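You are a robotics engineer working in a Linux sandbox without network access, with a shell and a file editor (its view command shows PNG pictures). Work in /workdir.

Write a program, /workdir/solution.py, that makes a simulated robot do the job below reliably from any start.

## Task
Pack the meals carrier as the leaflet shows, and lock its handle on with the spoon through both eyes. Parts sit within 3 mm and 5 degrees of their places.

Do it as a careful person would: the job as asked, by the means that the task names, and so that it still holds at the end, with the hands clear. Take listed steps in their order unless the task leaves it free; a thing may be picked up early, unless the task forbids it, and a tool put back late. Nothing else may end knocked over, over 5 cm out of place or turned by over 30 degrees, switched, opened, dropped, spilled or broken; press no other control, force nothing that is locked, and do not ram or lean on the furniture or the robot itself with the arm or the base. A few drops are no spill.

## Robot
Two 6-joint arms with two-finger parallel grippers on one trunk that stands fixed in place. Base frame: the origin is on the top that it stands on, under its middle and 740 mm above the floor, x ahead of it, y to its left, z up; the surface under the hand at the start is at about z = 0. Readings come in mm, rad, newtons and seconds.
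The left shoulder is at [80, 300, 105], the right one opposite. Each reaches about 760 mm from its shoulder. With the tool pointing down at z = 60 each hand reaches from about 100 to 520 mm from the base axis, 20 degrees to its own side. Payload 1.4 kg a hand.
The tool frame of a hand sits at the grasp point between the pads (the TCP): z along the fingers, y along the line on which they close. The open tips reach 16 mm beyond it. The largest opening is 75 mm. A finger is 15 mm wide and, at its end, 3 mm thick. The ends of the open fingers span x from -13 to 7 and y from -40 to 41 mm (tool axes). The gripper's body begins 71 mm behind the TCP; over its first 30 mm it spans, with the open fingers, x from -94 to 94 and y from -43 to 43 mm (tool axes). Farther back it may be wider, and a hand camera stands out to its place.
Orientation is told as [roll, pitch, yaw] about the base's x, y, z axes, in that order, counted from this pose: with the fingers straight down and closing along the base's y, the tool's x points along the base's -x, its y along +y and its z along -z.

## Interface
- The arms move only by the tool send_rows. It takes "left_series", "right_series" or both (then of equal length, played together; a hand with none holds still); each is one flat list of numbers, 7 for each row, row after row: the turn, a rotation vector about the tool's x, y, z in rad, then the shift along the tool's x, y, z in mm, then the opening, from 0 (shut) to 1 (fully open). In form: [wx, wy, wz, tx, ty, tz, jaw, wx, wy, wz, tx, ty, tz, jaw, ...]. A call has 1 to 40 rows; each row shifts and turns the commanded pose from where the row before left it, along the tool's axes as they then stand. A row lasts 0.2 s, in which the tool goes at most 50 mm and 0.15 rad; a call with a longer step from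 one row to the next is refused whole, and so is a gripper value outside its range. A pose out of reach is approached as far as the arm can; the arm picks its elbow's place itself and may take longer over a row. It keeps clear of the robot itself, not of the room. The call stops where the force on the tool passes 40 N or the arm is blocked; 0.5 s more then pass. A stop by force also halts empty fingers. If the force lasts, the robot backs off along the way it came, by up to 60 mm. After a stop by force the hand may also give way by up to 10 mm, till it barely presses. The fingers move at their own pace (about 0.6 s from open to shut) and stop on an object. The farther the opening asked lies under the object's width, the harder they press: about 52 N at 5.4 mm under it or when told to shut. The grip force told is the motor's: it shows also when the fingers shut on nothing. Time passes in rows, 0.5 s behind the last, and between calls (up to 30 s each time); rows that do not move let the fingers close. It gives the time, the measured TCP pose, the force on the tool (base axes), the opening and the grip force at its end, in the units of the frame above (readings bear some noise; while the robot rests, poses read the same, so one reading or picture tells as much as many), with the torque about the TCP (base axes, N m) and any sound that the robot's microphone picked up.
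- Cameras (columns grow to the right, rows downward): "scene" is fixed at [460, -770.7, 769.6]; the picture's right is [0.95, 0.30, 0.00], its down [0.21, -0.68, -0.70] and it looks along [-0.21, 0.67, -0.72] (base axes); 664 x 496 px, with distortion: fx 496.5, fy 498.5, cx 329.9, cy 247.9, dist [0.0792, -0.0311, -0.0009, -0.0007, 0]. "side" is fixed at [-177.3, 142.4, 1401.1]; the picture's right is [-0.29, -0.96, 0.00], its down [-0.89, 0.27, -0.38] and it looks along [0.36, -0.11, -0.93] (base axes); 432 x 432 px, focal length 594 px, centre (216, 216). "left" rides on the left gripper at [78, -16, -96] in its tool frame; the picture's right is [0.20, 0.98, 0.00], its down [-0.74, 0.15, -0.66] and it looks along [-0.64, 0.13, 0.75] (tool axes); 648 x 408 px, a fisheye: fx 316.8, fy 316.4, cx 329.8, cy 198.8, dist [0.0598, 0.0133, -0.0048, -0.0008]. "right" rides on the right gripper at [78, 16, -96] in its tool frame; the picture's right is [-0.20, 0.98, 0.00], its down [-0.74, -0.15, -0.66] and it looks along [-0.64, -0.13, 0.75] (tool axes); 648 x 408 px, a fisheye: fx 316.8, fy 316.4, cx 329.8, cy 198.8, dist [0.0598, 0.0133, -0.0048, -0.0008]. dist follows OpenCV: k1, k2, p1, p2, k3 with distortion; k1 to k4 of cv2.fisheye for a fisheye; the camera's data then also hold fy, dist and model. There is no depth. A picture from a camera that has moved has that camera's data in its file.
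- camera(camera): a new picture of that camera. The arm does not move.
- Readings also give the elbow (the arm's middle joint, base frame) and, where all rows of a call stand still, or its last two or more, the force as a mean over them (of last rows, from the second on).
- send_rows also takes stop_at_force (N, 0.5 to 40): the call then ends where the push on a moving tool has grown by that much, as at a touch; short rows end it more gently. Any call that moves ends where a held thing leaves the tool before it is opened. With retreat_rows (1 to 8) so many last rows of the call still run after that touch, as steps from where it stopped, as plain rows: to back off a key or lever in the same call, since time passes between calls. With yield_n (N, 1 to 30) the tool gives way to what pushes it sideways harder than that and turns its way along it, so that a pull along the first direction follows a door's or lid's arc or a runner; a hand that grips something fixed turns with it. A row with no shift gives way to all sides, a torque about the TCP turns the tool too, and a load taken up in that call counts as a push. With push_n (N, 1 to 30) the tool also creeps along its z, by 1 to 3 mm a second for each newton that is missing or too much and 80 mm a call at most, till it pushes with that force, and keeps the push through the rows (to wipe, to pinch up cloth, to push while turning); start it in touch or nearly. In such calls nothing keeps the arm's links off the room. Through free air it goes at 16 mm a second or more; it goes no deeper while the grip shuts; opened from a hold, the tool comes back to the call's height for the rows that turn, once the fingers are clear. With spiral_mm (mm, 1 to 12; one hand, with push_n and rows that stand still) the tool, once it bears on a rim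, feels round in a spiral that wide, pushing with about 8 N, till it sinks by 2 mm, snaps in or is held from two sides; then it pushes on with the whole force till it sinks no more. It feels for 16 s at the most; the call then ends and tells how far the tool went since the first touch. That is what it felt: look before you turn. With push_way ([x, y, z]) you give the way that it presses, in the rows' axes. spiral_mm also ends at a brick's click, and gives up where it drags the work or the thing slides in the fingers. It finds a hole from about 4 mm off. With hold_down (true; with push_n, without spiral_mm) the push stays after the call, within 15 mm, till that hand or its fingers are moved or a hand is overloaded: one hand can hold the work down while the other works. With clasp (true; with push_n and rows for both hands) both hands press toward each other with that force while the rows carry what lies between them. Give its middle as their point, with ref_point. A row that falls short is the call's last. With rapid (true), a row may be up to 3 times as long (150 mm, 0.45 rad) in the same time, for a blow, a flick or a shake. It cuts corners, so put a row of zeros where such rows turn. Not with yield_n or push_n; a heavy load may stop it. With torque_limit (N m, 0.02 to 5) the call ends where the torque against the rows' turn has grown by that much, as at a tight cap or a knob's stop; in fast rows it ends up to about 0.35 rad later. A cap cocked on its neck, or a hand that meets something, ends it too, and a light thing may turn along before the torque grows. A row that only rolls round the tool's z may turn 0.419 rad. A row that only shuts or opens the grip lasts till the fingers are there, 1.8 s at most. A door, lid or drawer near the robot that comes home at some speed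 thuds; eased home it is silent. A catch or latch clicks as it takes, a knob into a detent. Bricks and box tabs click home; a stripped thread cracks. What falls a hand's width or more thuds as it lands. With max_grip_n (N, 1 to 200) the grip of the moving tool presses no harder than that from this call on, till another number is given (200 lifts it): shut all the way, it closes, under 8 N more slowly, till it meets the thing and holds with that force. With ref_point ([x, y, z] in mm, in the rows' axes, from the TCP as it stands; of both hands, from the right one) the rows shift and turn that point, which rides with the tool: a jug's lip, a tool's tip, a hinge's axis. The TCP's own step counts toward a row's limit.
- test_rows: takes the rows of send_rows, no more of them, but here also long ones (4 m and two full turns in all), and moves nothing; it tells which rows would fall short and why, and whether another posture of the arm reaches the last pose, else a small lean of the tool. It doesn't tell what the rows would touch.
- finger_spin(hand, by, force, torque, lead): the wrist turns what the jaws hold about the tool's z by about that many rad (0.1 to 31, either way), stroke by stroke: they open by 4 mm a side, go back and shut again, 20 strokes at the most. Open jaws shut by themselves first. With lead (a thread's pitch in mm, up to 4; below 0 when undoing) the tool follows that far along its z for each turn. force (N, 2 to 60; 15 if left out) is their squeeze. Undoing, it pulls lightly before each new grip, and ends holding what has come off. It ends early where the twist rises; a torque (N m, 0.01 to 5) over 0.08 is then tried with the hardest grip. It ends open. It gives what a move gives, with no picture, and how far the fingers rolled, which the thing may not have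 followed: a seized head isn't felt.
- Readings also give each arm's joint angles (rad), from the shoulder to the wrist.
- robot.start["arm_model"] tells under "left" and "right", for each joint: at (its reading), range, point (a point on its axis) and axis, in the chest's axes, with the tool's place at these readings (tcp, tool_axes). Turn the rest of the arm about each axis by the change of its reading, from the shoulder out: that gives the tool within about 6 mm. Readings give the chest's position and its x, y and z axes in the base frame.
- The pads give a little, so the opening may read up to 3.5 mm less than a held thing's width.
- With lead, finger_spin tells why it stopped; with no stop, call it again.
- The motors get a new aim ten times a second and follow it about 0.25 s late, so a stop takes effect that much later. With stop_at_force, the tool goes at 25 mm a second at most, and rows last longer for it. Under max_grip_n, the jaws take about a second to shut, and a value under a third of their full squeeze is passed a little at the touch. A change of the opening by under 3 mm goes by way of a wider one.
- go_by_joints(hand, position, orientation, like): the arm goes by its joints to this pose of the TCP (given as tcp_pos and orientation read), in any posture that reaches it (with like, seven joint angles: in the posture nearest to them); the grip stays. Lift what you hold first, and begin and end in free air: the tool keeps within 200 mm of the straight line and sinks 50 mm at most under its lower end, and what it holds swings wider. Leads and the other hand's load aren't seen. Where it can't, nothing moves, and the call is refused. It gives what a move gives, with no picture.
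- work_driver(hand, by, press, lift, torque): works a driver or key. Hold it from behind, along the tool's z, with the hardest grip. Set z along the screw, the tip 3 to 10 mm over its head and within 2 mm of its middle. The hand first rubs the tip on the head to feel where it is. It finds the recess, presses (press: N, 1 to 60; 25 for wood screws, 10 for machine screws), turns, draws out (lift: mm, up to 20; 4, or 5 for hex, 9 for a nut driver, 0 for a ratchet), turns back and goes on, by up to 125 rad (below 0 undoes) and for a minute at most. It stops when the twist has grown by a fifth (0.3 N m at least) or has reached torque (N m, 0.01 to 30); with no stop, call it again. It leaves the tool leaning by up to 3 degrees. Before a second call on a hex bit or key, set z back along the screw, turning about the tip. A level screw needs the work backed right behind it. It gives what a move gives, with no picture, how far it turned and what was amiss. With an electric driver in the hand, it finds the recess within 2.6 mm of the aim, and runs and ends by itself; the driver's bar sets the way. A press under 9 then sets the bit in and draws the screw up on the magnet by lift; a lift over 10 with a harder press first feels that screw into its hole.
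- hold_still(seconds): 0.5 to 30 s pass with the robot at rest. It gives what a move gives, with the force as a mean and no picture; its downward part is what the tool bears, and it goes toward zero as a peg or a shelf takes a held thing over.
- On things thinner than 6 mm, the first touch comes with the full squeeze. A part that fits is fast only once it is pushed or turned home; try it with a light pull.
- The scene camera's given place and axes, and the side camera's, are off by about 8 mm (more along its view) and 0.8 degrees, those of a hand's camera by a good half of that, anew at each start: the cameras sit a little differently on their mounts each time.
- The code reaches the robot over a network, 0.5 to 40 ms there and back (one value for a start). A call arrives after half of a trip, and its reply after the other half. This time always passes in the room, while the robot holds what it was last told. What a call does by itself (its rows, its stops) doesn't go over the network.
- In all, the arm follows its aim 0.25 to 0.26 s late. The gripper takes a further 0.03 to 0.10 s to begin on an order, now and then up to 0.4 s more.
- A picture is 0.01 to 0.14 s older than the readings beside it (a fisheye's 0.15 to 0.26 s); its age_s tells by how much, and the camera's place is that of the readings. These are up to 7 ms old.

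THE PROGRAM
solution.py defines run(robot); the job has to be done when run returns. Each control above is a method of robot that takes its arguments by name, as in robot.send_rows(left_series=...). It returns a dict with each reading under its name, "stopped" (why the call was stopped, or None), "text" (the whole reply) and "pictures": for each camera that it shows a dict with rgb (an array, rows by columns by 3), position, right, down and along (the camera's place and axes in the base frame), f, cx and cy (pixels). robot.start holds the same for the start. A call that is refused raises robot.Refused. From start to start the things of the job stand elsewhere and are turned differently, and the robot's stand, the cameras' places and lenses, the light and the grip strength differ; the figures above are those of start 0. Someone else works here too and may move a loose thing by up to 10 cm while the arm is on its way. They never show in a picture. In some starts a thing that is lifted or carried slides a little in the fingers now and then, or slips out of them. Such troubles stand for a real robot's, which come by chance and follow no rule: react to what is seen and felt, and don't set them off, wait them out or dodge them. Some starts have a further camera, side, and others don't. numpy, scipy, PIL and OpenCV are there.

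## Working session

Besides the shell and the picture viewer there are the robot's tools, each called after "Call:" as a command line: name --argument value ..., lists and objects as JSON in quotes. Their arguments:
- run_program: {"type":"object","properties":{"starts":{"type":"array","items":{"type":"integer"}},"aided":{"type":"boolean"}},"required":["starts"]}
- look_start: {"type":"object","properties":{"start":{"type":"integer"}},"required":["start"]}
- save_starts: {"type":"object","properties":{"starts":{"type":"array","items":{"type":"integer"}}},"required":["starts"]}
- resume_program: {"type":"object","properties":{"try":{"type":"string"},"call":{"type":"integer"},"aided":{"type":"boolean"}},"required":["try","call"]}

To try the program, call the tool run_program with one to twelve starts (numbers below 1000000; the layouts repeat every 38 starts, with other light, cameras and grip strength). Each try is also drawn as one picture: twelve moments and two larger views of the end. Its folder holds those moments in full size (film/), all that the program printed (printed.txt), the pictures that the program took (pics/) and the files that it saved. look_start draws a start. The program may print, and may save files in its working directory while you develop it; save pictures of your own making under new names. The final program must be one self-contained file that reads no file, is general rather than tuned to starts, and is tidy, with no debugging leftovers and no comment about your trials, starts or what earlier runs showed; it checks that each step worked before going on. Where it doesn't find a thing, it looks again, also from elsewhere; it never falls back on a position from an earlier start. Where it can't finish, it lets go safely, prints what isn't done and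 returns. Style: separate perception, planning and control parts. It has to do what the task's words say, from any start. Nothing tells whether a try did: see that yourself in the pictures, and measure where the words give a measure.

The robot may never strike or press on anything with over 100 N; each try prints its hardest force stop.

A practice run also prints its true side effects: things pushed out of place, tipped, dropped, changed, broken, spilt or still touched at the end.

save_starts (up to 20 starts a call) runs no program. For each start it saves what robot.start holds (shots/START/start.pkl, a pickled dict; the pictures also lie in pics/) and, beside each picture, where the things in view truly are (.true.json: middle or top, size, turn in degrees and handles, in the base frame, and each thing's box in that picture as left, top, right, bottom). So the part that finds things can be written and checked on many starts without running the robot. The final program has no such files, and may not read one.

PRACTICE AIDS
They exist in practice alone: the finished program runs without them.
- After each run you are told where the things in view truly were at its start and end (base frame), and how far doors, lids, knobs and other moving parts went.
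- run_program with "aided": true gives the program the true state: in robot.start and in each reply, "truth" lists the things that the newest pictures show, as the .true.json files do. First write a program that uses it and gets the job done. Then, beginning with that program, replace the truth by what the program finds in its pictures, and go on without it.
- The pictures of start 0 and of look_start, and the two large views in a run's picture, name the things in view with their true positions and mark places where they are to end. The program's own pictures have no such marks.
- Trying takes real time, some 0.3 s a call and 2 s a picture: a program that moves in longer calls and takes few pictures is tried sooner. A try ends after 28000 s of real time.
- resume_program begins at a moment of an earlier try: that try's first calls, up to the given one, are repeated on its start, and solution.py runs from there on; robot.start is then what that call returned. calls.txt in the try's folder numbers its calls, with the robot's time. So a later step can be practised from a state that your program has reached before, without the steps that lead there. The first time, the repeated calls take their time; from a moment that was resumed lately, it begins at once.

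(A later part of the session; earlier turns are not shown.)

```bash
cd /workdir && cat src/50_planner.py src/54_layout.py
```

```text
# =============================================================================
# Planning: free space and paths
# =============================================================================

HOME = np.array([0, -0.3, 1.3, 1.3, np.pi / 2, 0])
TRAVEL_MARGIN = 18.0
OUT_OF_RANGE = 40.0
LEAST_JOINT_MARGIN = 0.02


class Setback(Exception):
    """A step did not work out."""


class NoPath(Setback):
    """An arm has no free path to a posture."""


def ball_gaps(these, those):
    """For each of these balls, the gap to the nearest of those."""
    return (cdist(these[:, :3], those[:, :3]) - those[:, 3]).min(1) - these[:, 3]


class Space:
    """The room that one arm, with what it holds, has to move in."""

    def __init__(self, belief, hand):
        self.belief, self.hand, self.load = belief, hand, belief.held_by(hand)
        things = [(name, SHAPES[name], belief.pose(name)) for name in belief.things if name != self.load]
        things += [("mast", MAST, pose())] + [("foot", ARM_FOOT, shift(*arm_base(arm)[:2])) for arm in HANDS]
        self.obstacles = [(name, shape, inverse(T)) for name, shape, T in things]
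        self.footprints = np.array([(*T[:2, 3], shape.radius) for _, shape, T in things])
        self.others = np.vstack(self.balls(belief.joints[OTHER[hand]], OTHER[hand]))
        self.floor = (STRAP_TOP if "frame" in belief.missing else 50) + belief.room.slop  # of free travel

    def balls(self, q, hand):
        links = self.belief.links(hand, q)
        return finger_balls(links[-1], self.belief.gap[hand]), palm_balls(hand, links[-1]), link_balls(links)

    def keep_off(self, postures):
        """Also stay clear of the other arm in these postures, and of its load."""
        other, load = OTHER[self.hand], self.belief.held_by(OTHER[self.hand])
        for q in postures:
            self.others = np.vstack([self.others, *self.balls(q, other), self._load_balls(q, other, load)])

    def _load_balls(self, q, hand, load):
        if load is None:
            return np.zeros((0, 4))
        points = SHAPES[load].points[::2]
        balls = np.c_[points, np.full(len(points), 3.0)]
        return moved_balls(self.belief.links(hand, q)[-1] @ self.belief.local[load], np.vstack([balls, (0, 0, 3, 3)]))

    def gaps(self, q, touching=None):
        """The gap to each bound and obstacle. At close work the load is left out and the fingers may touch what is named."""
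        fingers, palm, links = self.balls(q, self.hand)
        hand = np.vstack([fingers, palm, self._load_balls(q, self.hand, self.load if touching is None else None)])
        balls, room = np.vstack([hand, links[4:]]), self.belief.room
        x, y, _, radius = balls.T
        bounds = [(hand[:, 2] - hand[:, 3]).min() - (self.floor if touching is None else -12),
                  (y - radius).min() - room.right, room.left - (y + radius).max(), room.far - (x + radius).max()]
        gaps = np.full(len(self.obstacles) + 2, OUT_OF_RANGE)
        gaps[-2:] = ball_gaps(balls, self.others).min() - 28, ball_gaps(hand, links[:12]).min() - 5
        near = cdist(self.footprints[:, :2], balls[:, :2]) - radius < self.footprints[:, 2:] + OUT_OF_RANGE
        for k in np.flatnonzero(near.any(1)):
            name, shape, to_shape = self.obstacles[k]
            near[k, :len(fingers)] &= name not in (touching or ())
            gaps[k] = (shape.distance(apply(to_shape, balls[near[k], :3])) - radius[near[k]]).min(initial=OUT_OF_RANGE)
        return np.concatenate([bounds, gaps - room.slop])

    def roomy(self, q):
        return joint_margin(q) > 0.08 and self.gaps(q).min() > TRAVEL_MARGIN

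    def plumb(self, q):
        """Which way is up, in the tool's axes."""
        return self.belief.links(self.hand, q)[-1][2, :3]

    def levelled(self, q, plumb):
        """For a hand with a load, the nearest posture with this plumb line."""
        if self.load is None:
            return q
        tool = self.belief.links(self.hand, q)[-1]
        lean = tool[:3, :3] @ unit(plumb)
        level = rot(unit(np.cross(lean, UP)) * np.arccos(min(lean[2], 1))) @ tool[:3, :3]
        return self.belief.joints_for(self.hand, pose(level, tool[:3, 3]))

    def way_up(self):
        """Postures that take the gripper's body straight up to the height of free travel, the wrist kept as it is."""
        postures = [self.belief.joints[self.hand]]
        while self.gaps(postures[-1])[0] < TRAVEL_MARGIN and postures[-1][2] > 0.6 and len(postures) < 40:
            body = apply(tool_pose(self.hand, postures[-1]), (-20, 0, -90))
            rates = (adjoint(pose(p=-body)) @ joint_twists(self.hand, postures[-1]))[:3, :3]
            postures.append(postures[-1] + np.r_[np.linalg.solve(rates, 8 * UP), 0, 0, 0])
        return postures

    def _stretch(self, a, b, free):
        """The free part of the direct way between two postures, and whether that is all of it."""
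        postures, first, last = [], self.plumb(a), self.plumb(b)
        for t in np.linspace(0, 1, int(np.max(np.abs(b - a) / (0.04, 0.04, 0.05, 0.08, 0.08, 0.1))) + 2)[1:]:
            q = self.levelled(a + t * (b - a), first + t * (last - first))
            if not free(q):
                return postures, False
            postures.append(q)
        return postures, True

    def _grow(self, tree, target, free):
        """Grow a tree, a list of branches, toward a posture: the branch that comes nearest, and whether it gets there."""
        branch = min(tree, key=lambda branch: np.abs(branch[-1] - target) @ (3, 3, 3, 1, 1, 1))
        postures, whole = self._stretch(branch[-1], target, free)
        if whole or len(postures) > 2:
            branch = branch + [target if whole else postures[2 * len(postures) // 3 - 1]]
            tree.append(branch)
        return branch, whole

    def path(self, goal):
        """Closely spaced postures from the present one to the goal, by two random trees if need be."""
        start = self.belief.joints[self.hand]
        ends = [(q, self.gaps(q)) for q in (start, goal)]
        least = min(0.03, joint_margin(start) - 0.005)

        def free(q):
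            # Near the ends an obstacle may be as close as it is there.
            margins = np.min([gaps - 1.5 + 40 * np.abs(q - end).max() for end, gaps in ends], 0) if q is not None else 0
            return joint_margin(q) > least and (self.gaps(q) > np.minimum(margins, TRAVEL_MARGIN)).all()

        trees = ([[start]], [[goal]])
        for count in range(2500):
            way = -1 if count % 2 else 1
            if count % 4 < 2:
                via = self._via(start, goal, min(1.0, 0.15 + count / 80)) if count else goal
            else:
                end = trees[::way][0][RNG.integers(len(trees[::way][0]))][-1]
                via = self._via(end, end, 0.6)
            if not count or free(via):
                branch, _ = self._grow(trees[::way][0], via, free)
                other, met = self._grow(trees[::way][1], branch[-1], free)
                if met:
                    return self._shortened((branch[:-1] + other[::-1])[::way], free)
        raise NoPath(f"no free path for the {self.hand} arm")

    def _via(self, start, goal, spread):
        """A random posture between two others, mostly higher than they are."""
        q = start + RNG.uniform(0.5 - spread / 2, 0.5 + spread / 2) * (goal - start)
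        q = q + spread * RNG.normal(size=6) * (0.35, 0.3, 0.3, 0.2, 0.2, 0.7)
        if self.load is None:
            q[1:5] += RNG.uniform(0, spread) * (HOME - q)[1:5]
            return q
        q = self.belief.joints_for(self.hand, shift(z=RNG.uniform(0, 150 * spread)) @ self.belief.links(self.hand, q)[-1])
        return None if q is None else self.levelled(q, self.plumb(goal))

    def _shortened(self, corners, free):
        postures, k = [], 0
        while k < len(corners) - 1:
            for far in range(len(corners) - 1, k, -1):
                stretch, whole = self._stretch(corners[k], corners[far], free if far > k + 1 else lambda q: q is not None)
                if whole:
                    break
            else:
                raise NoPath(f"no free path for the {self.hand} arm")
            postures, k = postures + stretch, far
        return postures[:-1] + [corners[-1]]

    def way_cost(self, tools, touching, worst=np.inf):
        """How awkward it is to go straight through these tool poses; infinite if it can't be done."""
        between = (T for a, b in zip(tools, tools[1:]) for T in straight(a, b, 26)[:-1])
        cramp = tight = 0.0
        for batch in (tools, between):
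            postures = []
            for tool in batch:
                q = self.belief.joints_for(self.hand, tool)
                margin = joint_margin(q)
                if margin < LEAST_JOINT_MARGIN:
                    return np.inf
                cramp = max(cramp, np.interp(margin, (0, 0.06, 0.2), (7, 1.4, 0)) + 0.2 * q[5] ** 2 + 4 * max(0, q[1] - 0.6))
                postures.append(q)
            for q in postures[::-1]:
                gap = self.gaps(q, touching).min() if cramp + tight < worst else 0
                if gap < 0.5:
                    return np.inf
                tight = max(tight, np.interp(gap, (0, 4, 12, 22), (7, 2.7, 0.8, 0)))
        end = self.belief.joints_for(self.hand, tools[-1])
        return cramp + tight + sum(np.exp(-np.sum((q - end) ** 2) / 0.05) for hand, q in self.belief.tried if hand == self.hand)

    def best_way(self, ways, grip, touching, least=np.inf):
        """Of several ways for a part, each a list of its poses, the least awkward one and its cost."""
        best = None
        for extra, way in ways:
            cost = extra + self.way_cost([T @ grip for T in way], touching, least - extra)
            if cost < least:
                best, least = way, cost
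        return best, least


# =============================================================================
# Planning: where to look from
# =============================================================================

# A camera's range of elevation over what it watches, and how far it may bear off from looking across the frame.
Vantage = namedtuple("Vantage", "elevation bearing")
ASLANT, ABOVE, BESIDE = Vantage((0.3, 1.25), np.pi / 2), Vantage((0.9, 1.45), np.pi / 2), Vantage((-0.02, 0.12), 0.65)


def coverage(belief, hand, picture, places):
    """How well a hand's camera would show a thing at each place of a grid."""
    eye = belief.pose(hand + " camera")[:3, 3]
    whole = np.clip(2.5 * cv2.blur(table_in_view(belief, hand, picture, places), (5, 5)) - 1.5, 0, 1) ** 2
    distance = np.linalg.norm(places - eye, axis=-1)
    return whole * np.minimum(2, eye[2] / distance * (510 / distance) ** 3)


def lookout(space, picture, places, covered):
    """A free posture from which a hand's camera adds most to the cover of the places within reach."""
    reach = np.min([np.linalg.norm(places - arm_base(hand), axis=-1) for hand in HANDS], 0)
    weights = np.interp(reach, (450, 650), (1, 0.05))
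    best, least = HOME, np.inf
    for count in range(1100):
        q, spread = (HOME, 1.0) if count < 800 else (best, 0.2)
        q = q + spread * RNG.uniform(-1, 1, 6) * (1.2, 0.7, 0.7, 0.3, 1.1, 2.0)
        if abs(q[4] - np.pi / 2) < 1.15 and space.roomy(q):
            cover = coverage(space.belief.imagine(**{space.hand: q}), space.hand, picture, places)
            lack = np.sum(weights / (0.4 + covered + cover))
            if lack < least:
                best, least = q, lack
    return best


def viewpoints(space, point, vantage, count=80):
    """Random free postures from which a hand's camera has a point in the clear part of its picture."""
    belief, hand, found = space.belief, space.hand, []
    across = yaw_of(belief.pose("frame")) + np.pi / 2
    for _ in range(12000):
        bearing = across + np.pi * RNG.integers(2) + RNG.uniform(-1, 1) * vantage.bearing
        back = rot_z(bearing) @ rot_y(-RNG.uniform(*vantage.elevation))
        axes = back @ rot_y(-np.pi / 2) @ rot_z(RNG.uniform(0, 2 * np.pi))
        camera = pose(axes @ rot_y(RNG.uniform(-0.6, 0.6)) @ rot_x(-RNG.uniform(0.1, 0.35)),
                      point + back[:, 0] * RNG.uniform(135, 300))
        q = belief.joints_for(hand, camera @ inverse(belief.local[hand + " camera"]))
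        if space.roomy(q) and abs(q[4] - np.pi / 2) < 1.1:
            found.append(q)
        if len(found) == count:
            break
    return found


def sharpness(belief, hand, picture, names, point):
    """The information that a hand camera's picture would give on how things lie to each other at a point."""
    covariance = 0.2**2 * np.eye(3)
    for name in names:
        T = belief.pose(name)
        seen_pose = inverse(belief.pose(hand + " camera")) @ T
        points, tangents = visible_edges(belief, hand, picture, name, seen_pose)
        information = np.diag(np.array([4, 4, 4, 0.02, 0.02, 0.02]) ** -2.0)
        if len(points) > LEAST_POINTS + 4:
            across = Outline(picture, seen_pose, points, tangents).across
            information += across.T @ across * 12 / (len(points) + 60)
        lever = T[:3, :3] @ adjoint(pose(p=-apply(inverse(T), point)))[:3]
        covariance += lever @ np.linalg.solve(information, lever.T)
    return np.linalg.inv(covariance)


def plan_station(belief, space, picture, names, point, vantage=ASLANT):
    """A posture that a free hand can get to now, for a second view of how things will lie at a point of a coming space."""
    scene, hand = space.belief, space.hand
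    first_view = sharpness(scene, OTHER[hand], picture, names, point)

    def blur(q):
        information = 0.3 * first_view + sharpness(scene.imagine(**{hand: q}), hand, picture, names, point)
        return np.trace(np.linalg.inv(information)) * (1 + 0.15 * np.abs(q - belief.joints[hand]).max())

    for choice in (vantage, ASLANT):
        for q in sorted(viewpoints(space, point, choice), key=blur)[:4]:
            with contextlib.suppress(NoPath):
                Space(belief, hand).path(q)
                return q
    return belief.joints[hand]
# =============================================================================
# Planning: where the frame should stand, and what has to make room for it
# =============================================================================

MOVE_COST = 1.2  # of one more pick and set-down, against the awkwardness of a way
EASY = 4.5
ELBOW_ROOM = 16.0
Site = namedtuple("Site", "place blockers crowding rank")


def table_gaps(belief, name, places):
    """For each other thing, the gap that a part would leave to it at each of these places."""
    distances = {"robot": cdist(places[:, :2], [(0, 0)] + [arm_base(hand)[:2] for hand in HANDS]).min(1) - 70}
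    for other in belief.things:
        if other != name and belief.parent[other] is None:
            to_other = inverse(belief.pose(other))
            distances[other] = np.min([SHAPES[other].distance(apply(to_other, places + z * UP)) for z in (3, 7, 25)], 0)
    return {other: distance - SHAPES[name].radius for other, distance in distances.items()}


def is_free(belief, name, place):
    return min(table_gaps(belief, name, place[None, :3, 3]).values()) > ELBOW_ROOM / 2


def spread_out(places, costs, apart):
    """Indices of the cheapest places that lie apart from each other."""
    chosen = []
    for k in np.argsort(costs)[:np.isfinite(costs).sum()]:
        if not chosen or np.linalg.norm(places[chosen] - places[k], axis=1).min() > apart:
            chosen.append(k)
    return chosen


def free_spots(belief, name, site=None):
    """Poses at which a part may stand for a while, near ones first, all clear of a site for the frame."""
    if name == "spoon":
        return [belief.pose("rest") @ turn for turn in turns("rest")]
    here = belief.pose(name)
    places = np.array(list(itertools.product(range(150, 531, 15), np.arange(belief.room.right + 90, belief.room.left - 90, 15), [0])))
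    gaps = np.min(list(table_gaps(belief, name, places).values()), 0)
    costs = np.linalg.norm(places - here[:3, 3], axis=1) + 4 * np.maximum(0, 45 - gaps)
    if site is not None:
        gaps = np.minimum(gaps, np.linalg.norm(places - site[:3, 3], axis=1) - SHAPES[name].radius - 95)
    chosen = spread_out(places, np.where(gaps > ELBOW_ROOM, costs, np.inf), 55)
    yaws = yaw_of(here) + np.radians([0, 30, -30, 60, -60, 90] if SHAPES[name].symmetry else [0])
    return [pose(rot_z(yaw), places[k]) for k in chosen[:14] for yaw in yaws]


def plan_parking(belief, name):
    """An easy way down to a free spot for a part that is in the fingers, or None."""
    plans = [plan_delivery(belief, name, spot) for spot in free_spots(belief, name)]
    return min(enumerate(plans), key=lambda entry: entry[1][1] + 0.05 * entry[0])[1][0] if plans else None


def plan_stopover(belief, name, place=None):
    """Where to put a part down on its way, None if one transfer does better, and the cost of it all."""
    picks = plan_picks(belief, name)
    best, least = None, plan_transfer(belief, name, place, picks).cost
    if least > EASY and name != "spoon" and belief.parent[name] is None:
        for spot in free_spots(belief, name):
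            cost = MOVE_COST + plan_transfer(belief, name, spot, picks).cost
            if cost < least - 1:
                cost += plan_transfer(belief.with_thing(name, spot), name, place).cost
                if cost < least:
                    best, least = spot, cost
                if least < EASY:
                    break
    return best, least


def plan_aside(belief, name, site):
    """The least cost of taking a part away from a site, and the free spot to which it then goes."""
    picks = plan_picks(belief, name)
    options = [(plan_transfer(belief, name, spot, picks).cost + 0.03 * k, spot)
               for k, spot in enumerate(free_spots(belief, name, site))]
    return min(options, key=lambda option: option[0], default=(np.inf, site))


def plan_clearing(belief, site, blockers):
    """The moves, each a name and a pose, that bring the frame to a site; their costs; and the scene after them."""
    moves, costs = [], []
    for name in blockers:
        cost, spot = plan_aside(belief, name, site)
        moves, costs, belief = moves + [(name, spot)], costs + [cost], belief.with_thing(name, spot)
    stopover, cost = plan_stopover(belief, "frame", site)
    moves += [("frame", place) for place in (stopover, site) if place is not None]
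    return moves, costs + [cost], belief.with_thing("frame", site)


def packing_costs(belief):
    """How awkward each part is to pack with the frame where it stands."""
    for name in PACKING_ORDER:
        yield min(20.0, plan_stopover(belief, name)[1])
        belief = belief.with_thing(name, seat_of(belief, name), "frame")


def frame_sites(belief):
    """Poses for the frame at which the handle and the spoon can be fitted, the most promising first."""
    bare = belief.imagine()
    for name in PARTS[:-2]:
        bare.forget(name)
    picks = {name: plan_picks(bare, name) for name in ("spoon", "handle")}
    places = np.array(list(itertools.product(range(180, 481, 10), range(-200, 301, 10), [0])))
    gaps = table_gaps(belief, "frame", places)
    crowding = np.zeros(len(places))
    for name, gap in gaps.items():
        removal = 1.5 * MOVE_COST if name in PACKING_ORDER[:-1] else np.inf
        crowding += np.where(gap > ELBOW_ROOM, 1.5 * np.maximum(0, 1 - gap / 60) ** 2, removal)
    sites = []
    for k in spread_out(places, crowding, 38) if picks["spoon"] else []:
        reach, options = places[k] - arm_base(picks["spoon"][0].hand), []
        for turn in (-0.4, -0.15, 0.1, 0.35, 0.7):
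            site = pose(rot_z(np.arctan2(reach[1], reach[0]) + turn), places[k])
            scene = bare.with_thing("frame", site)
            cost = plan_transfer(scene, "spoon", picks=picks["spoon"]).cost
            if cost < np.inf:
                options.append((cost + min(EASY, plan_transfer(scene, "handle", picks=picks["handle"]).cost), site))
        if options:
            cost, site = min(options, key=lambda option: option[0])
            blockers = [name for name, gap in gaps.items() if gap[k] <= ELBOW_ROOM]
            sites.append(Site(site, blockers, crowding[k], cost + crowding[k]))
    return sorted(sites, key=lambda site: site.rank)


def plan_layout(belief, reluctance):
    """The moves after which the frame stands, and is turned, so that the hands can do every step."""
    costs = list(packing_costs(belief))
    best, least = [], np.linalg.norm(costs) + sum(costs[-2:]) - reluctance * MOVE_COST
    DEV.site(least, [], costs)  # DEV
    for count, site in enumerate(frame_sites(belief)[:20]):
        if least < 4 + 1.2 * count or least < site.rank + 1.5:
            break
        moves, costs, scene = plan_clearing(belief, site.place, site.blockers)
        for cost in packing_costs(scene):
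            costs.append(cost)
            if site.rank + np.linalg.norm(costs) > least:
                break
        else:
            total = site.crowding + np.linalg.norm(costs) + sum(costs[-2:])
            DEV.site(total, moves, costs)  # DEV
            if total < least:
                best, least = moves, total
    return best
```

```bash
cd /workdir && cat src/44_finder.py src/52_grasps.py
```

```text
# =============================================================================
# Perception: finding things on the table
# =============================================================================

CELL, TILE = 3.0, 110.0
TABLE_CORNERS = np.array([(30.0, -690.0), (790.0, 790.0)])
# Redness and yellowness of what a thing holds or is made of, and how far above its foot that is seen.
TINTS = {"dal tin": (0.11, 0.27, 23), "curry tin": (0.33, 0.1, 22), "cup": (0.33, 0.06, 24),
         "rice tin": (0.01, 0.03, 25), "empty tin": (0, 0.02, 25), "lid": (0, 0.02, 8), "frame": (0, 0.02, 5)}
SEARCH_ORDER = ("dal tin", "curry tin", "cup", "leaflet", "handle", "rest", "spoon", "frame", "lid", "empty tin", "rice tin")
QUARTER_TURN = np.float32([[0, -1], [1, 0]])
SURE, FAIR, LIKELY = 0.72, 0.62, 0.55  # merits of a find


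def grid(corners, cell, height=0.0):
    xs, ys = (np.arange(low, high, cell) for low, high in corners.T)
    return np.stack(np.meshgrid(xs, ys, [height], indexing="ij"), -1)[:, :, 0]


def table_in_view(belief, hand, picture, places):
    """Which places of a grid a picture shows, were there no parts on the table."""
    points = apply(inverse(belief.pose(hand + " camera")), places).reshape(-1, 3)
    shown = in_view(belief, hand, picture, points, set(SHAPES) - {"leaflet"})
    return shown.reshape(places.shape[:2]).astype(np.float32)


def tint_match(rgb, name):
    red, green, blue = np.moveaxis(rgb.astype(np.float32), -1, 0)
    total, (redness, yellowness, _) = red + green + blue + 15, TINTS[name]
    miss = np.hypot((red - green) / total - redness, (green - blue) / total - yellowness)
    return np.exp(-0.5 * (miss / (0.05 + 0.2 * np.hypot(redness, yellowness))) ** 2)


class Overlay:
    """A picture laid over a grid on the table, to try a shape at every place at once."""

    def __init__(self, belief, view, places):
        belief.track(view.readings)
        self.picture, self.to_camera = view.picture, inverse(belief.pose(view.hand + " camera"))
        self.places = places
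        shown = table_in_view(belief, view.hand, view.picture, self.places[1::3, 1::3] + 20 * UP)
        self.shown = cv2.resize(shown, self.places.shape[1::-1])

    def _pixels(self, height):
        """The grid's pixels at a height. They vary smoothly, so only every third one is projected."""
        sparse = self.picture.project(apply(self.to_camera, self.places[1::3, 1::3] + height * UP))
        return cv2.resize(sparse.astype(np.float32), self.places.shape[1::-1])

    def _edge_maps(self, height, tangents):
        """For each direction, where such an edge at this height stands out from its surroundings, in percent."""
        pixels = self._pixels(height)
        index = self.picture.index_of(pixels)
        normals = np.stack([*np.gradient(pixels, axis=(0, 1)), self._pixels(height + CELL) - pixels]) @ QUARTER_TURN
        for tangent in tangents:
            near = self.picture.edge_nearness(index, np.tensordot(tangent.astype(np.float32), normals, 1), 4.5)
            yield np.rint(100 * (near - cv2.blur(near, (15, 15)))).astype(np.int16)

    def guesses(self, name, stances, allowed):
        """The two places where the thing fits best, each as score and pose."""
        shape = SHAPES[name]
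        chosen = np.linspace(0, len(shape.points) - 1, 48).astype(int)
        points = np.vstack([apply(stance, shape.points[chosen]) for stance in stances])
        tangents = np.vstack([shape.tangents[chosen] @ stance[:3, :3].T for stance in stances])
        headings = np.rint(np.arctan2(tangents[:, 1], tangents[:, 0]) / np.pi * EDGE_BINS) * (np.abs(tangents[:, 2]) < 0.99)
        kinds = np.c_[tangents[:, 2].round(1), headings % np.where(tangents[:, 2], 2 * EDGE_BINS, EDGE_BINS)]
        totals = np.zeros((len(stances), *self.shown.shape), np.int16)
        for height in np.unique(points[:, 2].round()):
            level = np.flatnonzero(points[:, 2].round() == height)
            _, firsts, kind_of = np.unique(kinds[level], axis=0, return_index=True, return_inverse=True)
            maps = list(self._edge_maps(height, tangents[level[firsts]]))
            for k, kind in zip(level, kind_of.ravel()):
                cells = np.rint(points[k, :2] / CELL).astype(int)
                source, target = (tuple(slice(max(0, c), max(0, n + c)) for c, n in zip(sign * cells, self.shown.shape))
                                  for sign in (1, -1))
                totals[k // len(chosen)][target] += maps[kind][source]
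        window = (int(shape.radius / CELL) | 1,) * 2
        score = totals.max(0) / (100 * len(chosen)) * np.minimum(1, 1.6 * cv2.blur(self.shown, window)) * allowed
        if name in TINTS:
            colours = self.picture.sample(self.picture.rgb, self._pixels(TINTS[name][2]))
            score *= 0.2 + cv2.blur(tint_match(colours, name), window)
        for _ in range(2):
            cell = np.unravel_index(score.argmax(), score.shape)
            yield score[cell], pose(p=self.places[cell]) @ stances[totals[(slice(None), *cell)].argmax()]
            score[np.linalg.norm(self.places - self.places[cell], axis=-1) < 30] = 0


def stances(belief, name):
    """The ways a thing may stand at one place of the table. The leaflet faces the robot."""
    shape = SHAPES[name]
    low, high = (-2.1, -1.05) if name == "leaflet" else (0, shape.symmetry + 1e-6)
    lying = SPOON_LYING if name == "spoon" and "rest" in belief.things else pose()
    return [pose(rot_z(yaw)) @ lying for yaw in np.arange(low, high, 6 / shape.radius)]


def looks_right(belief, views, name):
    """Whether a thing has its colour, and a pale tin its filling."""
    if name not in TINTS or name in belief.parent.values():
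        return True
    tints, signs = [], []
    for view in views:
        belief.track(view.readings)
        picture, seen_pose = view.picture, belief.relation(view.hand + " camera", name)[0]

        def shown(edges):
            return edges[in_view(belief, view.hand, picture, apply(seen_pose, edges[:, :3]), [name])
                         & ~SHAPES[name].solids[0].hides(edges[:, :3], inverse(seen_pose)[:3, 3])]

        face, floor = shown(circle(0.6 * SHAPES[name].radius, TINTS[name][2], 24)), shown(circle(TIN_BORE, 2.5, 36))
        floor = floor[(unit(floor[:, :3] - inverse(seen_pose)[:3, 3]) * unit(floor[:, :3])).sum(1) > 0.16]
        if len(face):
            tints += list(tint_match(picture.colours(apply(seen_pose, face[:, :3])), name))
        if len(floor):
            signs += list(bareness(picture, seen_pose, floor))
    DEV.looks(name, tints, signs)  # DEV
    if name in ("rice tin", "empty tin") and (len(signs) < 6 or (np.median(signs) > 0) != (name == "empty tin")):
        return False
    return len(tints) >= 8 and np.mean(tints) > 0.3


def bareness(picture, seen_pose, floor):
    """Positive where a tin shows its floor's sharp edge, negative where bright rice hides the lower wall."""
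    outline = Outline(picture, seen_pose, floor[:, :3], floor[:, 3:])
    offset, strength, _ = picture.edges_across(outline.pixels, outline.normals, 0.8)
    lower, upper = (picture.colours(apply(seen_pose, floor[:, :3] + height * UP)).sum(1) + 15 for height in (8, 27))
    return np.minimum(strength * (np.abs(offset) < 1.5), 12) / 6 - 1 - 6 * np.log(lower / upper)


def weigh(belief, views, name, guess, spread):
    """Try a guess from the first view against all of them: its merit, and the belief that it leads to."""
    trial, showing, seen, expected = copy.deepcopy(belief), [], 0.0, 0.0
    trial.put(name, guess, spread)
    for view in views:
        trial.track(view.readings)
        fit, H = match(trial, view, name)
        share = len(fit.points) / len(SHAPES[name].points)
        if share > 0.15 and fit.support > GOOD_SUPPORT:
            trial.absorb(H, fit.information, fit.pull, fit_noise(name))
            showing.append(view)
        if not showing:
            return 0.0, None
        share *= min(1.0, 450 / np.linalg.norm(fit.expected[:3, 3])) ** 2
        seen, expected = seen + share * fit.support, expected + share
    if name == "spoon" and ("rest" in trial.missing or gap_between(trial.pose("rest"), trial.pose(name))[0] > 20):
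        seen *= 0.78  # any straight line is much like a spoon
    return seen / (expected + 0.12) * looks_right(trial, showing, name), trial


def vacant(belief, places, margin):
    """Which places are off the leaflet, and by this margin outside the round things that have been found."""
    free = np.ones(places.shape[:-1], bool)
    for name in belief.things:
        local = apply(inverse(belief.pose(name)), places)
        if name == "leaflet":
            free &= SHAPES[name].distance(local) > 30
        elif name in TINTS and belief.parent[name] is None:
            free &= np.linalg.norm(local[..., :2], axis=-1) > SHAPES[name].radius + margin
    return free


def table_guesses(belief, views, name, corners):
    """Likely places of a thing, each as score, pose and view. The spoon and its rest are first sought at each other."""
    partner = {"spoon": "rest", "rest": "spoon"}.get(name)
    if partner in belief.things and belief.parent[partner] is None:
        for view, turn in itertools.product(views, (0, np.pi)):
            belief.track(view.readings)
            if match(belief, view, partner)[0].support > SURE:
                yield 1.0, upright(belief.pose(partner), 0) @ pose(rot_z(turn)), view
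    places = grid(np.rint(corners / (3 * CELL)) * 3 * CELL, CELL)
    allowed = vacant(belief, places, 10)
    guesses = [(score, guess, view) for view in views
               for score, guess in Overlay(belief, view, places).guesses(name, stances(belief, name), allowed)]
    yield from sorted(guesses, key=lambda entry: -entry[0])


def edge_score(cameras, edges, middles, turns, reach):
    """For many poses at once, how much better a shape's edges meet those of some pictures than crosswise ones do."""
    R, score = turns.as_matrix().transpose(0, 2, 1), 0
    points, tangents = edges[:, :3] @ R + middles[:, None], edges[:, 3:] @ R
    for picture, to_camera in cameras:
        pixels = picture.project(apply(to_camera, points))
        along, index = picture.project(apply(to_camera, points + tangents)) - pixels, picture.index_of(pixels)
        score += picture.edge_nearness(index, along @ QUARTER_TURN, reach) - 0.6 * picture.edge_nearness(index, along, reach)
    return score.mean(1) / len(cameras)


def breed_pose(belief, cameras, name, place):
    """The best score and pose, at any tilt, that a thing has on a tile of the table, by breeding random poses."""
    shape, count, most_tilt = SHAPES[name], 6000, 0.4 if name == "spoon" else 1.65
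    middle = shape.points.mean(0)
    edges = np.c_[shape.points - middle, shape.tangents][np.linspace(0, len(shape.points) - 1, 40).astype(int)]
    turns = Rotation.from_euler("ZYZ", RNG.uniform(0, 1, (count, 3)) * (2 * np.pi, most_tilt, 2 * np.pi))
    heights = RNG.exponential(10, count) - (turns.as_matrix()[:, 2] @ edges[:, :3].T).min(1)
    middles = np.c_[place[:2] + TILE * RNG.uniform(-0.5, 0.5, (count, 2)), heights]
    size, brood = np.linalg.norm(edges[:, :3], axis=1).mean(), 1
    for parents, reach in ((120, 14), (60, 11), (40, 9), (25, 7), (15, 6), (10, 5), (6, 4), (4, 4), (1, 3)):
        score = edge_score(cameras, edges, middles, turns, reach) * vacant(belief, middles, -15)
        best = score.reshape(-1, brood).argmax(1) + np.arange(0, len(score), brood)
        best, brood = best[np.argsort(-score[best])[:parents]], 20 + 400 // parents
        winner = score[best[0]], pose(turns[best[0]].as_matrix(), middles[best[0]]) @ pose(p=-middle)
        change = 0.6 * reach * RNG.normal(size=(parents * brood, 6)) * np.tile(np.linspace(0, 1, brood) ** 0.5, parents)[:, None]
        spins = np.outer(RNG.uniform(0, 2 * np.pi, len(change)) * (RNG.random(len(change)) < 0.3), UP)
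        spins[::brood] = 0
        middles = middles[best.repeat(brood)] + change[:, :3]
        turns = turns[best.repeat(brood)] * Rotation.from_rotvec(change[:, 3:] / size) * Rotation.from_rotvec(spins)
    return winner


def askew_guesses(belief, views, name, corners):
    """Likely poses of a thing that leans or lies, each as score, pose and view."""
    tiles, cameras, clearness, guesses = grid(corners + TILE / 2, TILE, 40), [], [], []
    for view in views:
        belief.track(view.readings)
        cameras.append((view.picture, inverse(belief.pose(view.hand + " camera"))))
        distances = np.linalg.norm(apply(cameras[-1][1], tiles), axis=-1)
        clearness.append((table_in_view(belief, view.hand, view.picture, tiles) / distances).ravel())
    for place, clear in zip(tiles.reshape(-1, 3), np.transpose(clearness)):
        best = [k for k in np.argsort(-clear)[:4] if clear[k] > 1 / 750]
        if len(best) > 1:
            score, guess = breed_pose(belief, [cameras[k] for k in best], name, place)
            guesses.append((score * len(best) / (len(best) + 1), guess, views[best[0]]))
    return sorted(guesses, key=lambda entry: -entry[0])


def find(belief, views, name, corners, most, askew):
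    """Search some views for a missing thing, and believe in it if a place has enough merit."""
    scene, best, tried = copy.deepcopy(belief), None, []
    turn = 0.08 if SHAPES[name].symmetry else 0
    guesses, spread = (askew_guesses, (6, 6, 6, 0.08, 0.08, turn)) if askew else (table_guesses, on_table(25, turn))
    for score, guess, view in guesses(scene, views, name, corners):
        if score > 0.08 and sum(np.less(gap_between(guess, T), (25, 1)).all() for T in tried) < 2:
            tried.append(guess)
            order = sorted(views, key=lambda other: (other is not view, other.hand != view.hand))
            merit, trial = weigh(scene, order, name, guess, spread)
            DEV.guess(name, score, guess, merit)  # DEV
            if merit > most:
                best, most = trial, merit
            if most > SURE and len(tried) > (name == "spoon") or len(tried) == 6:
                break
    if best:
        best.track(belief.readings)
        vars(belief).update(vars(best))
        if askew:
            settle(belief, name)


def settle(belief, name):
    """What was sought at any tilt may stand upright after all, and the spoon at least lies on its flat side."""
    T, H = belief.relation(None, name)
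    if name == "spoon":
        roll = np.array([0, 0, 0, 1e6, 0, 0])
        belief.absorb(H, np.diag(roll), -T[2, 1] * roll, 0)
    elif name not in belief.askew:
        belief.stand(name, 0)


def find_missing(belief, views, corners, merits, askew=False):
    """Sure finds come first: they gauge the arms, and no look-alike can take their places."""
    for merit, name in itertools.product(merits, SEARCH_ORDER):
        if name in belief.missing and (name in PARTS or not askew):
            find(belief, views, name, corners, merit, askew)


def gauge(belief, views):
    """The first finds were linearised far from the truth: weigh all their evidence anew."""
    readings, verdicts = belief.readings, {}
    belief.doubt_all()
    for view in views:
        belief.track(view.readings)
        observe_fingers(belief, view)
        for name in SEARCH_ORDER:
            seen = observe(belief, [view], name) if name in belief.things else None
            verdicts[name] = verdicts.get(name) if seen is None else seen
    belief.track(readings)
    for name, seen in verdicts.items():
        if not seen:
            belief.forget(name)
# =============================================================================
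# Planning: how each part is gripped, and its way into the frame
# =============================================================================

# grip: the tool's pose in the part's axes; width: of what the pads hold; opening: while they come down on it.
Grasp = namedtuple("Grasp", "grip width opening cost")
Pick = namedtuple("Pick", "hand grasp way cost")
Transfer = namedtuple("Transfer", "pick delivery cost")
# Coming from start, a point of the moving thing has to be within the tolerance at pose before it goes on to beyond.
Gate = namedtuple("Gate", "start pose beyond point tolerance")
PAD_MIDDLE = np.array([-3.0, 0.0, 6.0])
CARRY_HEIGHT = 78.0
PRESS = 1.5  # how far a part is sent beyond what it is to stand on
SEAT_HEIGHT = {"rice tin": 5.0, "dal tin": 47.0, "curry tin": 89.0, "empty tin": 131.0, "cup": 136.0,
               "lid": 173.0, "handle": 197.0, "spoon": (EYE_BOTTOM + EYE_TOP - SPOON_BOTTOM - SPOON_TOP) / 2}
STANDS_ON = {"dal tin": "rice tin", "curry tin": "dal tin", "empty tin": "curry tin", "cup": "empty tin", "lid": "empty tin"}
LANDMARKS = {**{name: [below] for name, below in STANDS_ON.items()}, "rice tin": [], "handle": ["lid"], "spoon": ["lid", "handle"]}
SPOON_PLAY = (EYE_TOP - EYE_BOTTOM - SPOON_TOP + SPOON_BOTTOM) / 2
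SPOON_SEAT = 19.0  # how far the spoon's middle stays from the carrier's axis


def grip_pose(x, y, tip_height, heading, lean, bank):
    """A tool pose that leans forward along its heading and banks to its side."""
    upright = rot_y(-lean) @ FINGERS_DOWN
    height = tip_height + 16 * np.cos(lean) + 7 * abs(np.sin(lean)) + (upright @ PAD_MIDDLE)[2]
    return pose(rot_z(heading) @ rot_x(bank) @ upright, (x, y, height)) @ shift(*-PAD_MIDDLE)


def grasp_family(spots, width, opening, leans=range(4, 53, 8), banks=(0,), lean_cost=4.0, bank_cost=1.0, cost=0.0):
    angles = np.radians(list(itertools.product(leans, banks)))
    family = [Grasp(grip_pose(*spot, lean, bank), width, opening, cost + lean_cost * (lean - 0.33) ** 2 + bank_cost * bank**2)
              for spot in spots for lean, bank in angles]
    return sorted(family, key=lambda grasp: grasp.cost)


# Tins are pinched at the rim, the frame at an upright, the lid at its knob, the spoon at its bowl.
GRASPS = {
    **dict.fromkeys(TINS, grasp_family([(0, y, 28, 0) for y in (50.8, -50.8)], 3, 30)),
    "frame": (grasp_family([(58.6, 0, 186, np.pi / 2), (58.6, 0, 186, -np.pi / 2)], 3, 34, range(-50, 81, 10), lean_cost=0.5)
              + grasp_family([(58.6, 0, 186, 0), (58.6, 0, 186, np.pi)], 20, 50, range(0, 61, 10), lean_cost=0.5, cost=1)),
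    "cup": grasp_family([(0, 0, 11, 0)], 47.6, 70),
    "lid": grasp_family([(0, 0, 10, 0)], 36, 60),
    "handle": grasp_family([(0, 0, 39, np.pi / 2)], 16, 44, banks=range(-36, 37, 12)),
    "spoon": (grasp_family([(SPOON_BOWL, 0, 14, np.pi)], 29, 52, range(-12, 53, 8), banks=(-7, 0, 7), bank_cost=50)
              + grasp_family([(SPOON_BOWL, 0, 21.5, np.pi)], 29, 52, cost=1.2)),
}


def turns(name):
    """The turns about its axis that leave a part as it is."""
    return [pose(rot_z(a)) for a in np.arange(0, 2 * np.pi - 0.01, SHAPES[name].symmetry or np.radians(10))]


def table_ways(name, place):
    """Ways to a place on the table, down along the part's axis."""
    heights = ((0, CARRY_HEIGHT), (0.7, 48)) if name == "frame" else ((0, CARRY_HEIGHT),)
    options = [(0, turn) for turn in turns(name)]
    if name == "spoon":
        options += [(30 * askew**2, pose(rot_z(askew), (SPOON_BOWL, 0, 0)) @ shift(-SPOON_BOWL))
                    for askew in (-0.12, 0.12, -0.24, 0.24, -0.36, 0.36)]
    return [(cost + extra, [place @ shift(z=height) @ turn, place @ turn])
            for cost, turn in options for extra, height in heights]


def seat_of(belief, name):
    """A part's seat in the frame's axes: midway between the axis and the middle of the tin that bears it."""
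    below = STANDS_ON.get(name)
    middle = belief.local[below][:2, 3] / 2 if belief.parent.get(below) == "frame" else (0, 0)
    return shift(SPOON_SEAT, 0, SEAT_HEIGHT[name]) if name == "spoon" else shift(*middle, SEAT_HEIGHT[name])


def way_in(name, frame, end, grip):
    """The way to a pose in the frame: the spoon along the eyes, tins between the uprights, the rest from above."""
    if name == "spoon":
        stops = [end @ shift(STRAP_OUTSIDE + 20 - SPOON_TIP - abs(end[0, 3]))]
    elif name in TINS:
        above = shift(z=max(34, CARRY_HEIGHT - end[2, 3])) @ end
        stops = [shift(y=100 * np.sign((end @ grip)[1, 3])) @ above, above]
    else:
        stops = [shift(z=max(16, STRAP_TOP + 16 - end[2, 3])) @ end]
    return [frame @ T for T in stops + [end]]


def delivery_ways(belief, name, grip, place):
    """Ways to a place on the table, or to the part's seat if there is no place."""
    if place is not None:
        return table_ways(name, place)
    frame, seat = belief.pose("frame"), seat_of(belief, name)
    ends = [turn @ seat for turn in turns("frame")] if name == "spoon" else [seat @ turn for turn in turns(name)]
    return [(0, way_in(name, frame, end, grip)) for end in ends]


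def gate_before(end, way, before, tolerance, past=0.0, point=(0, 0, 0), run_up=14):
    """A gate on a straight way, so far before its end. The way goes on so far past the end, or with None stops at the gate."""
    start, at, beyond = (None if far is None else pose(p=way * far) @ end for far in (-before - run_up, -before, past))
    return Gate(start, at, beyond, np.array(point, float), np.array(tolerance))


def regate(gate, blocks):
    """Where a level way was blocked in spite of the pictures, it is tried higher and lower in turn."""
    way = unit((gate.pose - gate.start)[:3, 3])
    lift = shift(z=(0, 1.5, -1.5, 3, -3)[blocks % 5] * (1 - abs(way[2])))
    return gate._replace(start=lift @ gate.start, pose=lift @ gate.pose, beyond=lift @ gate.beyond)


def gate_error(gate, T):
    """How far a pose is from meeting a gate, as a share of what may be."""
    way, miss = unit((gate.pose - gate.start)[:3, 3]), apply(T, gate.point) - apply(gate.pose, gate.point)
    DEV.gate(miss, gap_between(T, gate.pose)[1])  # DEV
    return max(np.linalg.norm((miss - miss @ way * way) / gate.tolerance), abs(miss @ way) / 3,
               gap_between(T, gate.pose)[1] / (0.02 + 0.01 * gate.tolerance.min()))


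def passages(name, stops, base):
    """The gates on a part's way to the table or into the frame, in groups that one viewpoint can watch."""
    end = stops[-1]
    if base is None:
        return [[gate_before(end, -UP, 8, 3.0, PRESS)]]
    if name == "spoon":
        way, tip, eye = -end[:3, 0], (SPOON_TIP, 0, SPOON_TOP), (2.4, 2.4, 1.2)
        near, far = (x + 3.5 - SPOON_TIP - SPOON_SEAT for x in (STRAP_OUTSIDE, -STRAP_INSIDE))
        return [[gate_before(end, way, near, eye, 17 - near, tip, 21)],
                [gate_before(end, way, far, eye, 17 - far, tip, 21), gate_before(end, way, 7, 4.0, 0, tip, far - 24)]]
    if name in TINS:
        between = gate_before(stops[1], unit((stops[1] - stops[0])[:3, 3]), 36, (2.5, 2.5, 5))
        return [[between, gate_before(end, -UP, 8, 2.0, PRESS)]]
    over_straps = STRAP_TOP + 3 - end[2, 3]
    passing = {"cup": [], "lid": [gate_before(end, -UP, over_straps, 2.2, -21)],
               "handle": [gate_before(end, -UP, over_straps, (1.0, 2.0, 1.0), -11)]}[name]
    return [passing + [gate_before(end, -UP, 7 if name == "lid" else 4, 2.2, PRESS, run_up=7 if name == "handle" else 14)]]


def seat_error(belief, name):
    """How far a part is from its seat in the frame, and the cup also from the middle of its tin, as a share of what may be."""
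    T = belief.relation("frame", name)[0]
    middles = [(SPOON_SEAT * np.sign(T[0, 0]), 0) if name == "spoon" else (0, 0)]
    middles += [belief.local["empty tin"][:2, 3]] if name == "cup" else []
    aside = np.linalg.norm(apply(T, SPOON_TOP * UP * (name == "spoon"))[:2] - np.array(middles), axis=1).max()
    turn = wrap(yaw_of(T), np.pi) if SHAPES[name].symmetry else 0
    most_rise, most_tilt = {"spoon": (8, 0.5), "cup": (2.8, 0.085), "handle": (2.8, 0.085)}.get(name, (2.8, 0.055))
    return max(aside / 3, abs(T[2, 3] - SEAT_HEIGHT[name]) / most_rise, tilt_of(T) / most_tilt, abs(turn) / 0.085)


def plan_picks(belief, name):
    """The best way to a part for each hand and grasp that can take it, the least awkward first."""
    picks = []
    for hand, grasp in itertools.product(HANDS, GRASPS[name]):
        scene = belief.imagine(**{OTHER[hand]: HOME})
        scene.gap[hand] = opening_for(belief, name, grasp)
        if belief.parent[name] == "frame":
            ways = [(0, way_in(name, belief.pose("frame"), belief.local[name] @ turn, grasp.grip)) for turn in turns(name)]
        else:
            ways = table_ways(name, belief.pose(name))
        way, cost = Space(scene, hand).best_way(ways, grasp.grip, [name])
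        if way:
            picks.append(Pick(hand, grasp, way, cost + grasp.cost))
    return sorted(picks, key=lambda pick: pick.cost)


def leeway(name):
    """By how much the fingers open to let go of a part. Inside its tin the cup leaves little room."""
    return 9 if name == "cup" else 18


def opening_for(belief, name, grasp):
    return grasp.width + leeway(name) if belief.parent[name] == "frame" else grasp.opening


def after_pick(belief, name, pick):
    """The space of the hand that has lifted a part."""
    q = belief.joints_for(pick.hand, pick.way[0] @ pick.grasp.grip)
    scene = belief.imagine(**{pick.hand: q, OTHER[pick.hand]: HOME}).with_thing(name, inverse(pick.grasp.grip), pick.hand)
    scene.gap[pick.hand] = pick.grasp.width + leeway(name)
    return Space(scene, pick.hand)


def plan_transfer(belief, name, place=None, picks=None):
    """The pick and the delivery that best bring a part to a place on the table, or else to its seat."""
    best = Transfer(None, None, np.inf)
    for pick in plan_picks(belief, name) if picks is None else picks:
        if pick.cost < best.cost:
            ways = delivery_ways(belief, name, pick.grasp.grip, place)
            way, cost = after_pick(belief, name, pick).best_way(ways, pick.grasp.grip, [], best.cost - pick.cost)
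            if way:
                best = Transfer(pick, way, pick.cost + cost)
    return best


def plan_whole_transfer(belief, name, place):
    """As plan_transfer, but also making sure of a path between the pick and the delivery."""
    picks = plan_picks(belief, name)
    for _ in range(5):
        pick, delivery, _ = transfer = plan_transfer(belief, name, place, picks)
        if pick is None:
            break
        try:
            after_pick(belief, name, pick).path(belief.joints_for(pick.hand, delivery[0] @ pick.grasp.grip))
            return transfer
        except Setback:
            tool = pick.way[-1] @ pick.grasp.grip
            picks = [other for other in picks
                     if other.hand != pick.hand or gap_between(other.way[-1] @ other.grasp.grip, tool)[1] > 0.3]
    raise Setback(f"no hand can bring the {name} to its place")


def plan_delivery(belief, name, place):
    """The best way, and its cost, for a part as it now sits in the fingers."""
    hand, grip = belief.parent[name], inverse(belief.local[name])
    scene = belief.imagine(**{OTHER[hand]: HOME})
    scene.gap[hand] += leeway(name)
    return Space(scene, hand).best_way(delivery_ways(belief, name, grip, place), grip, [])
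```

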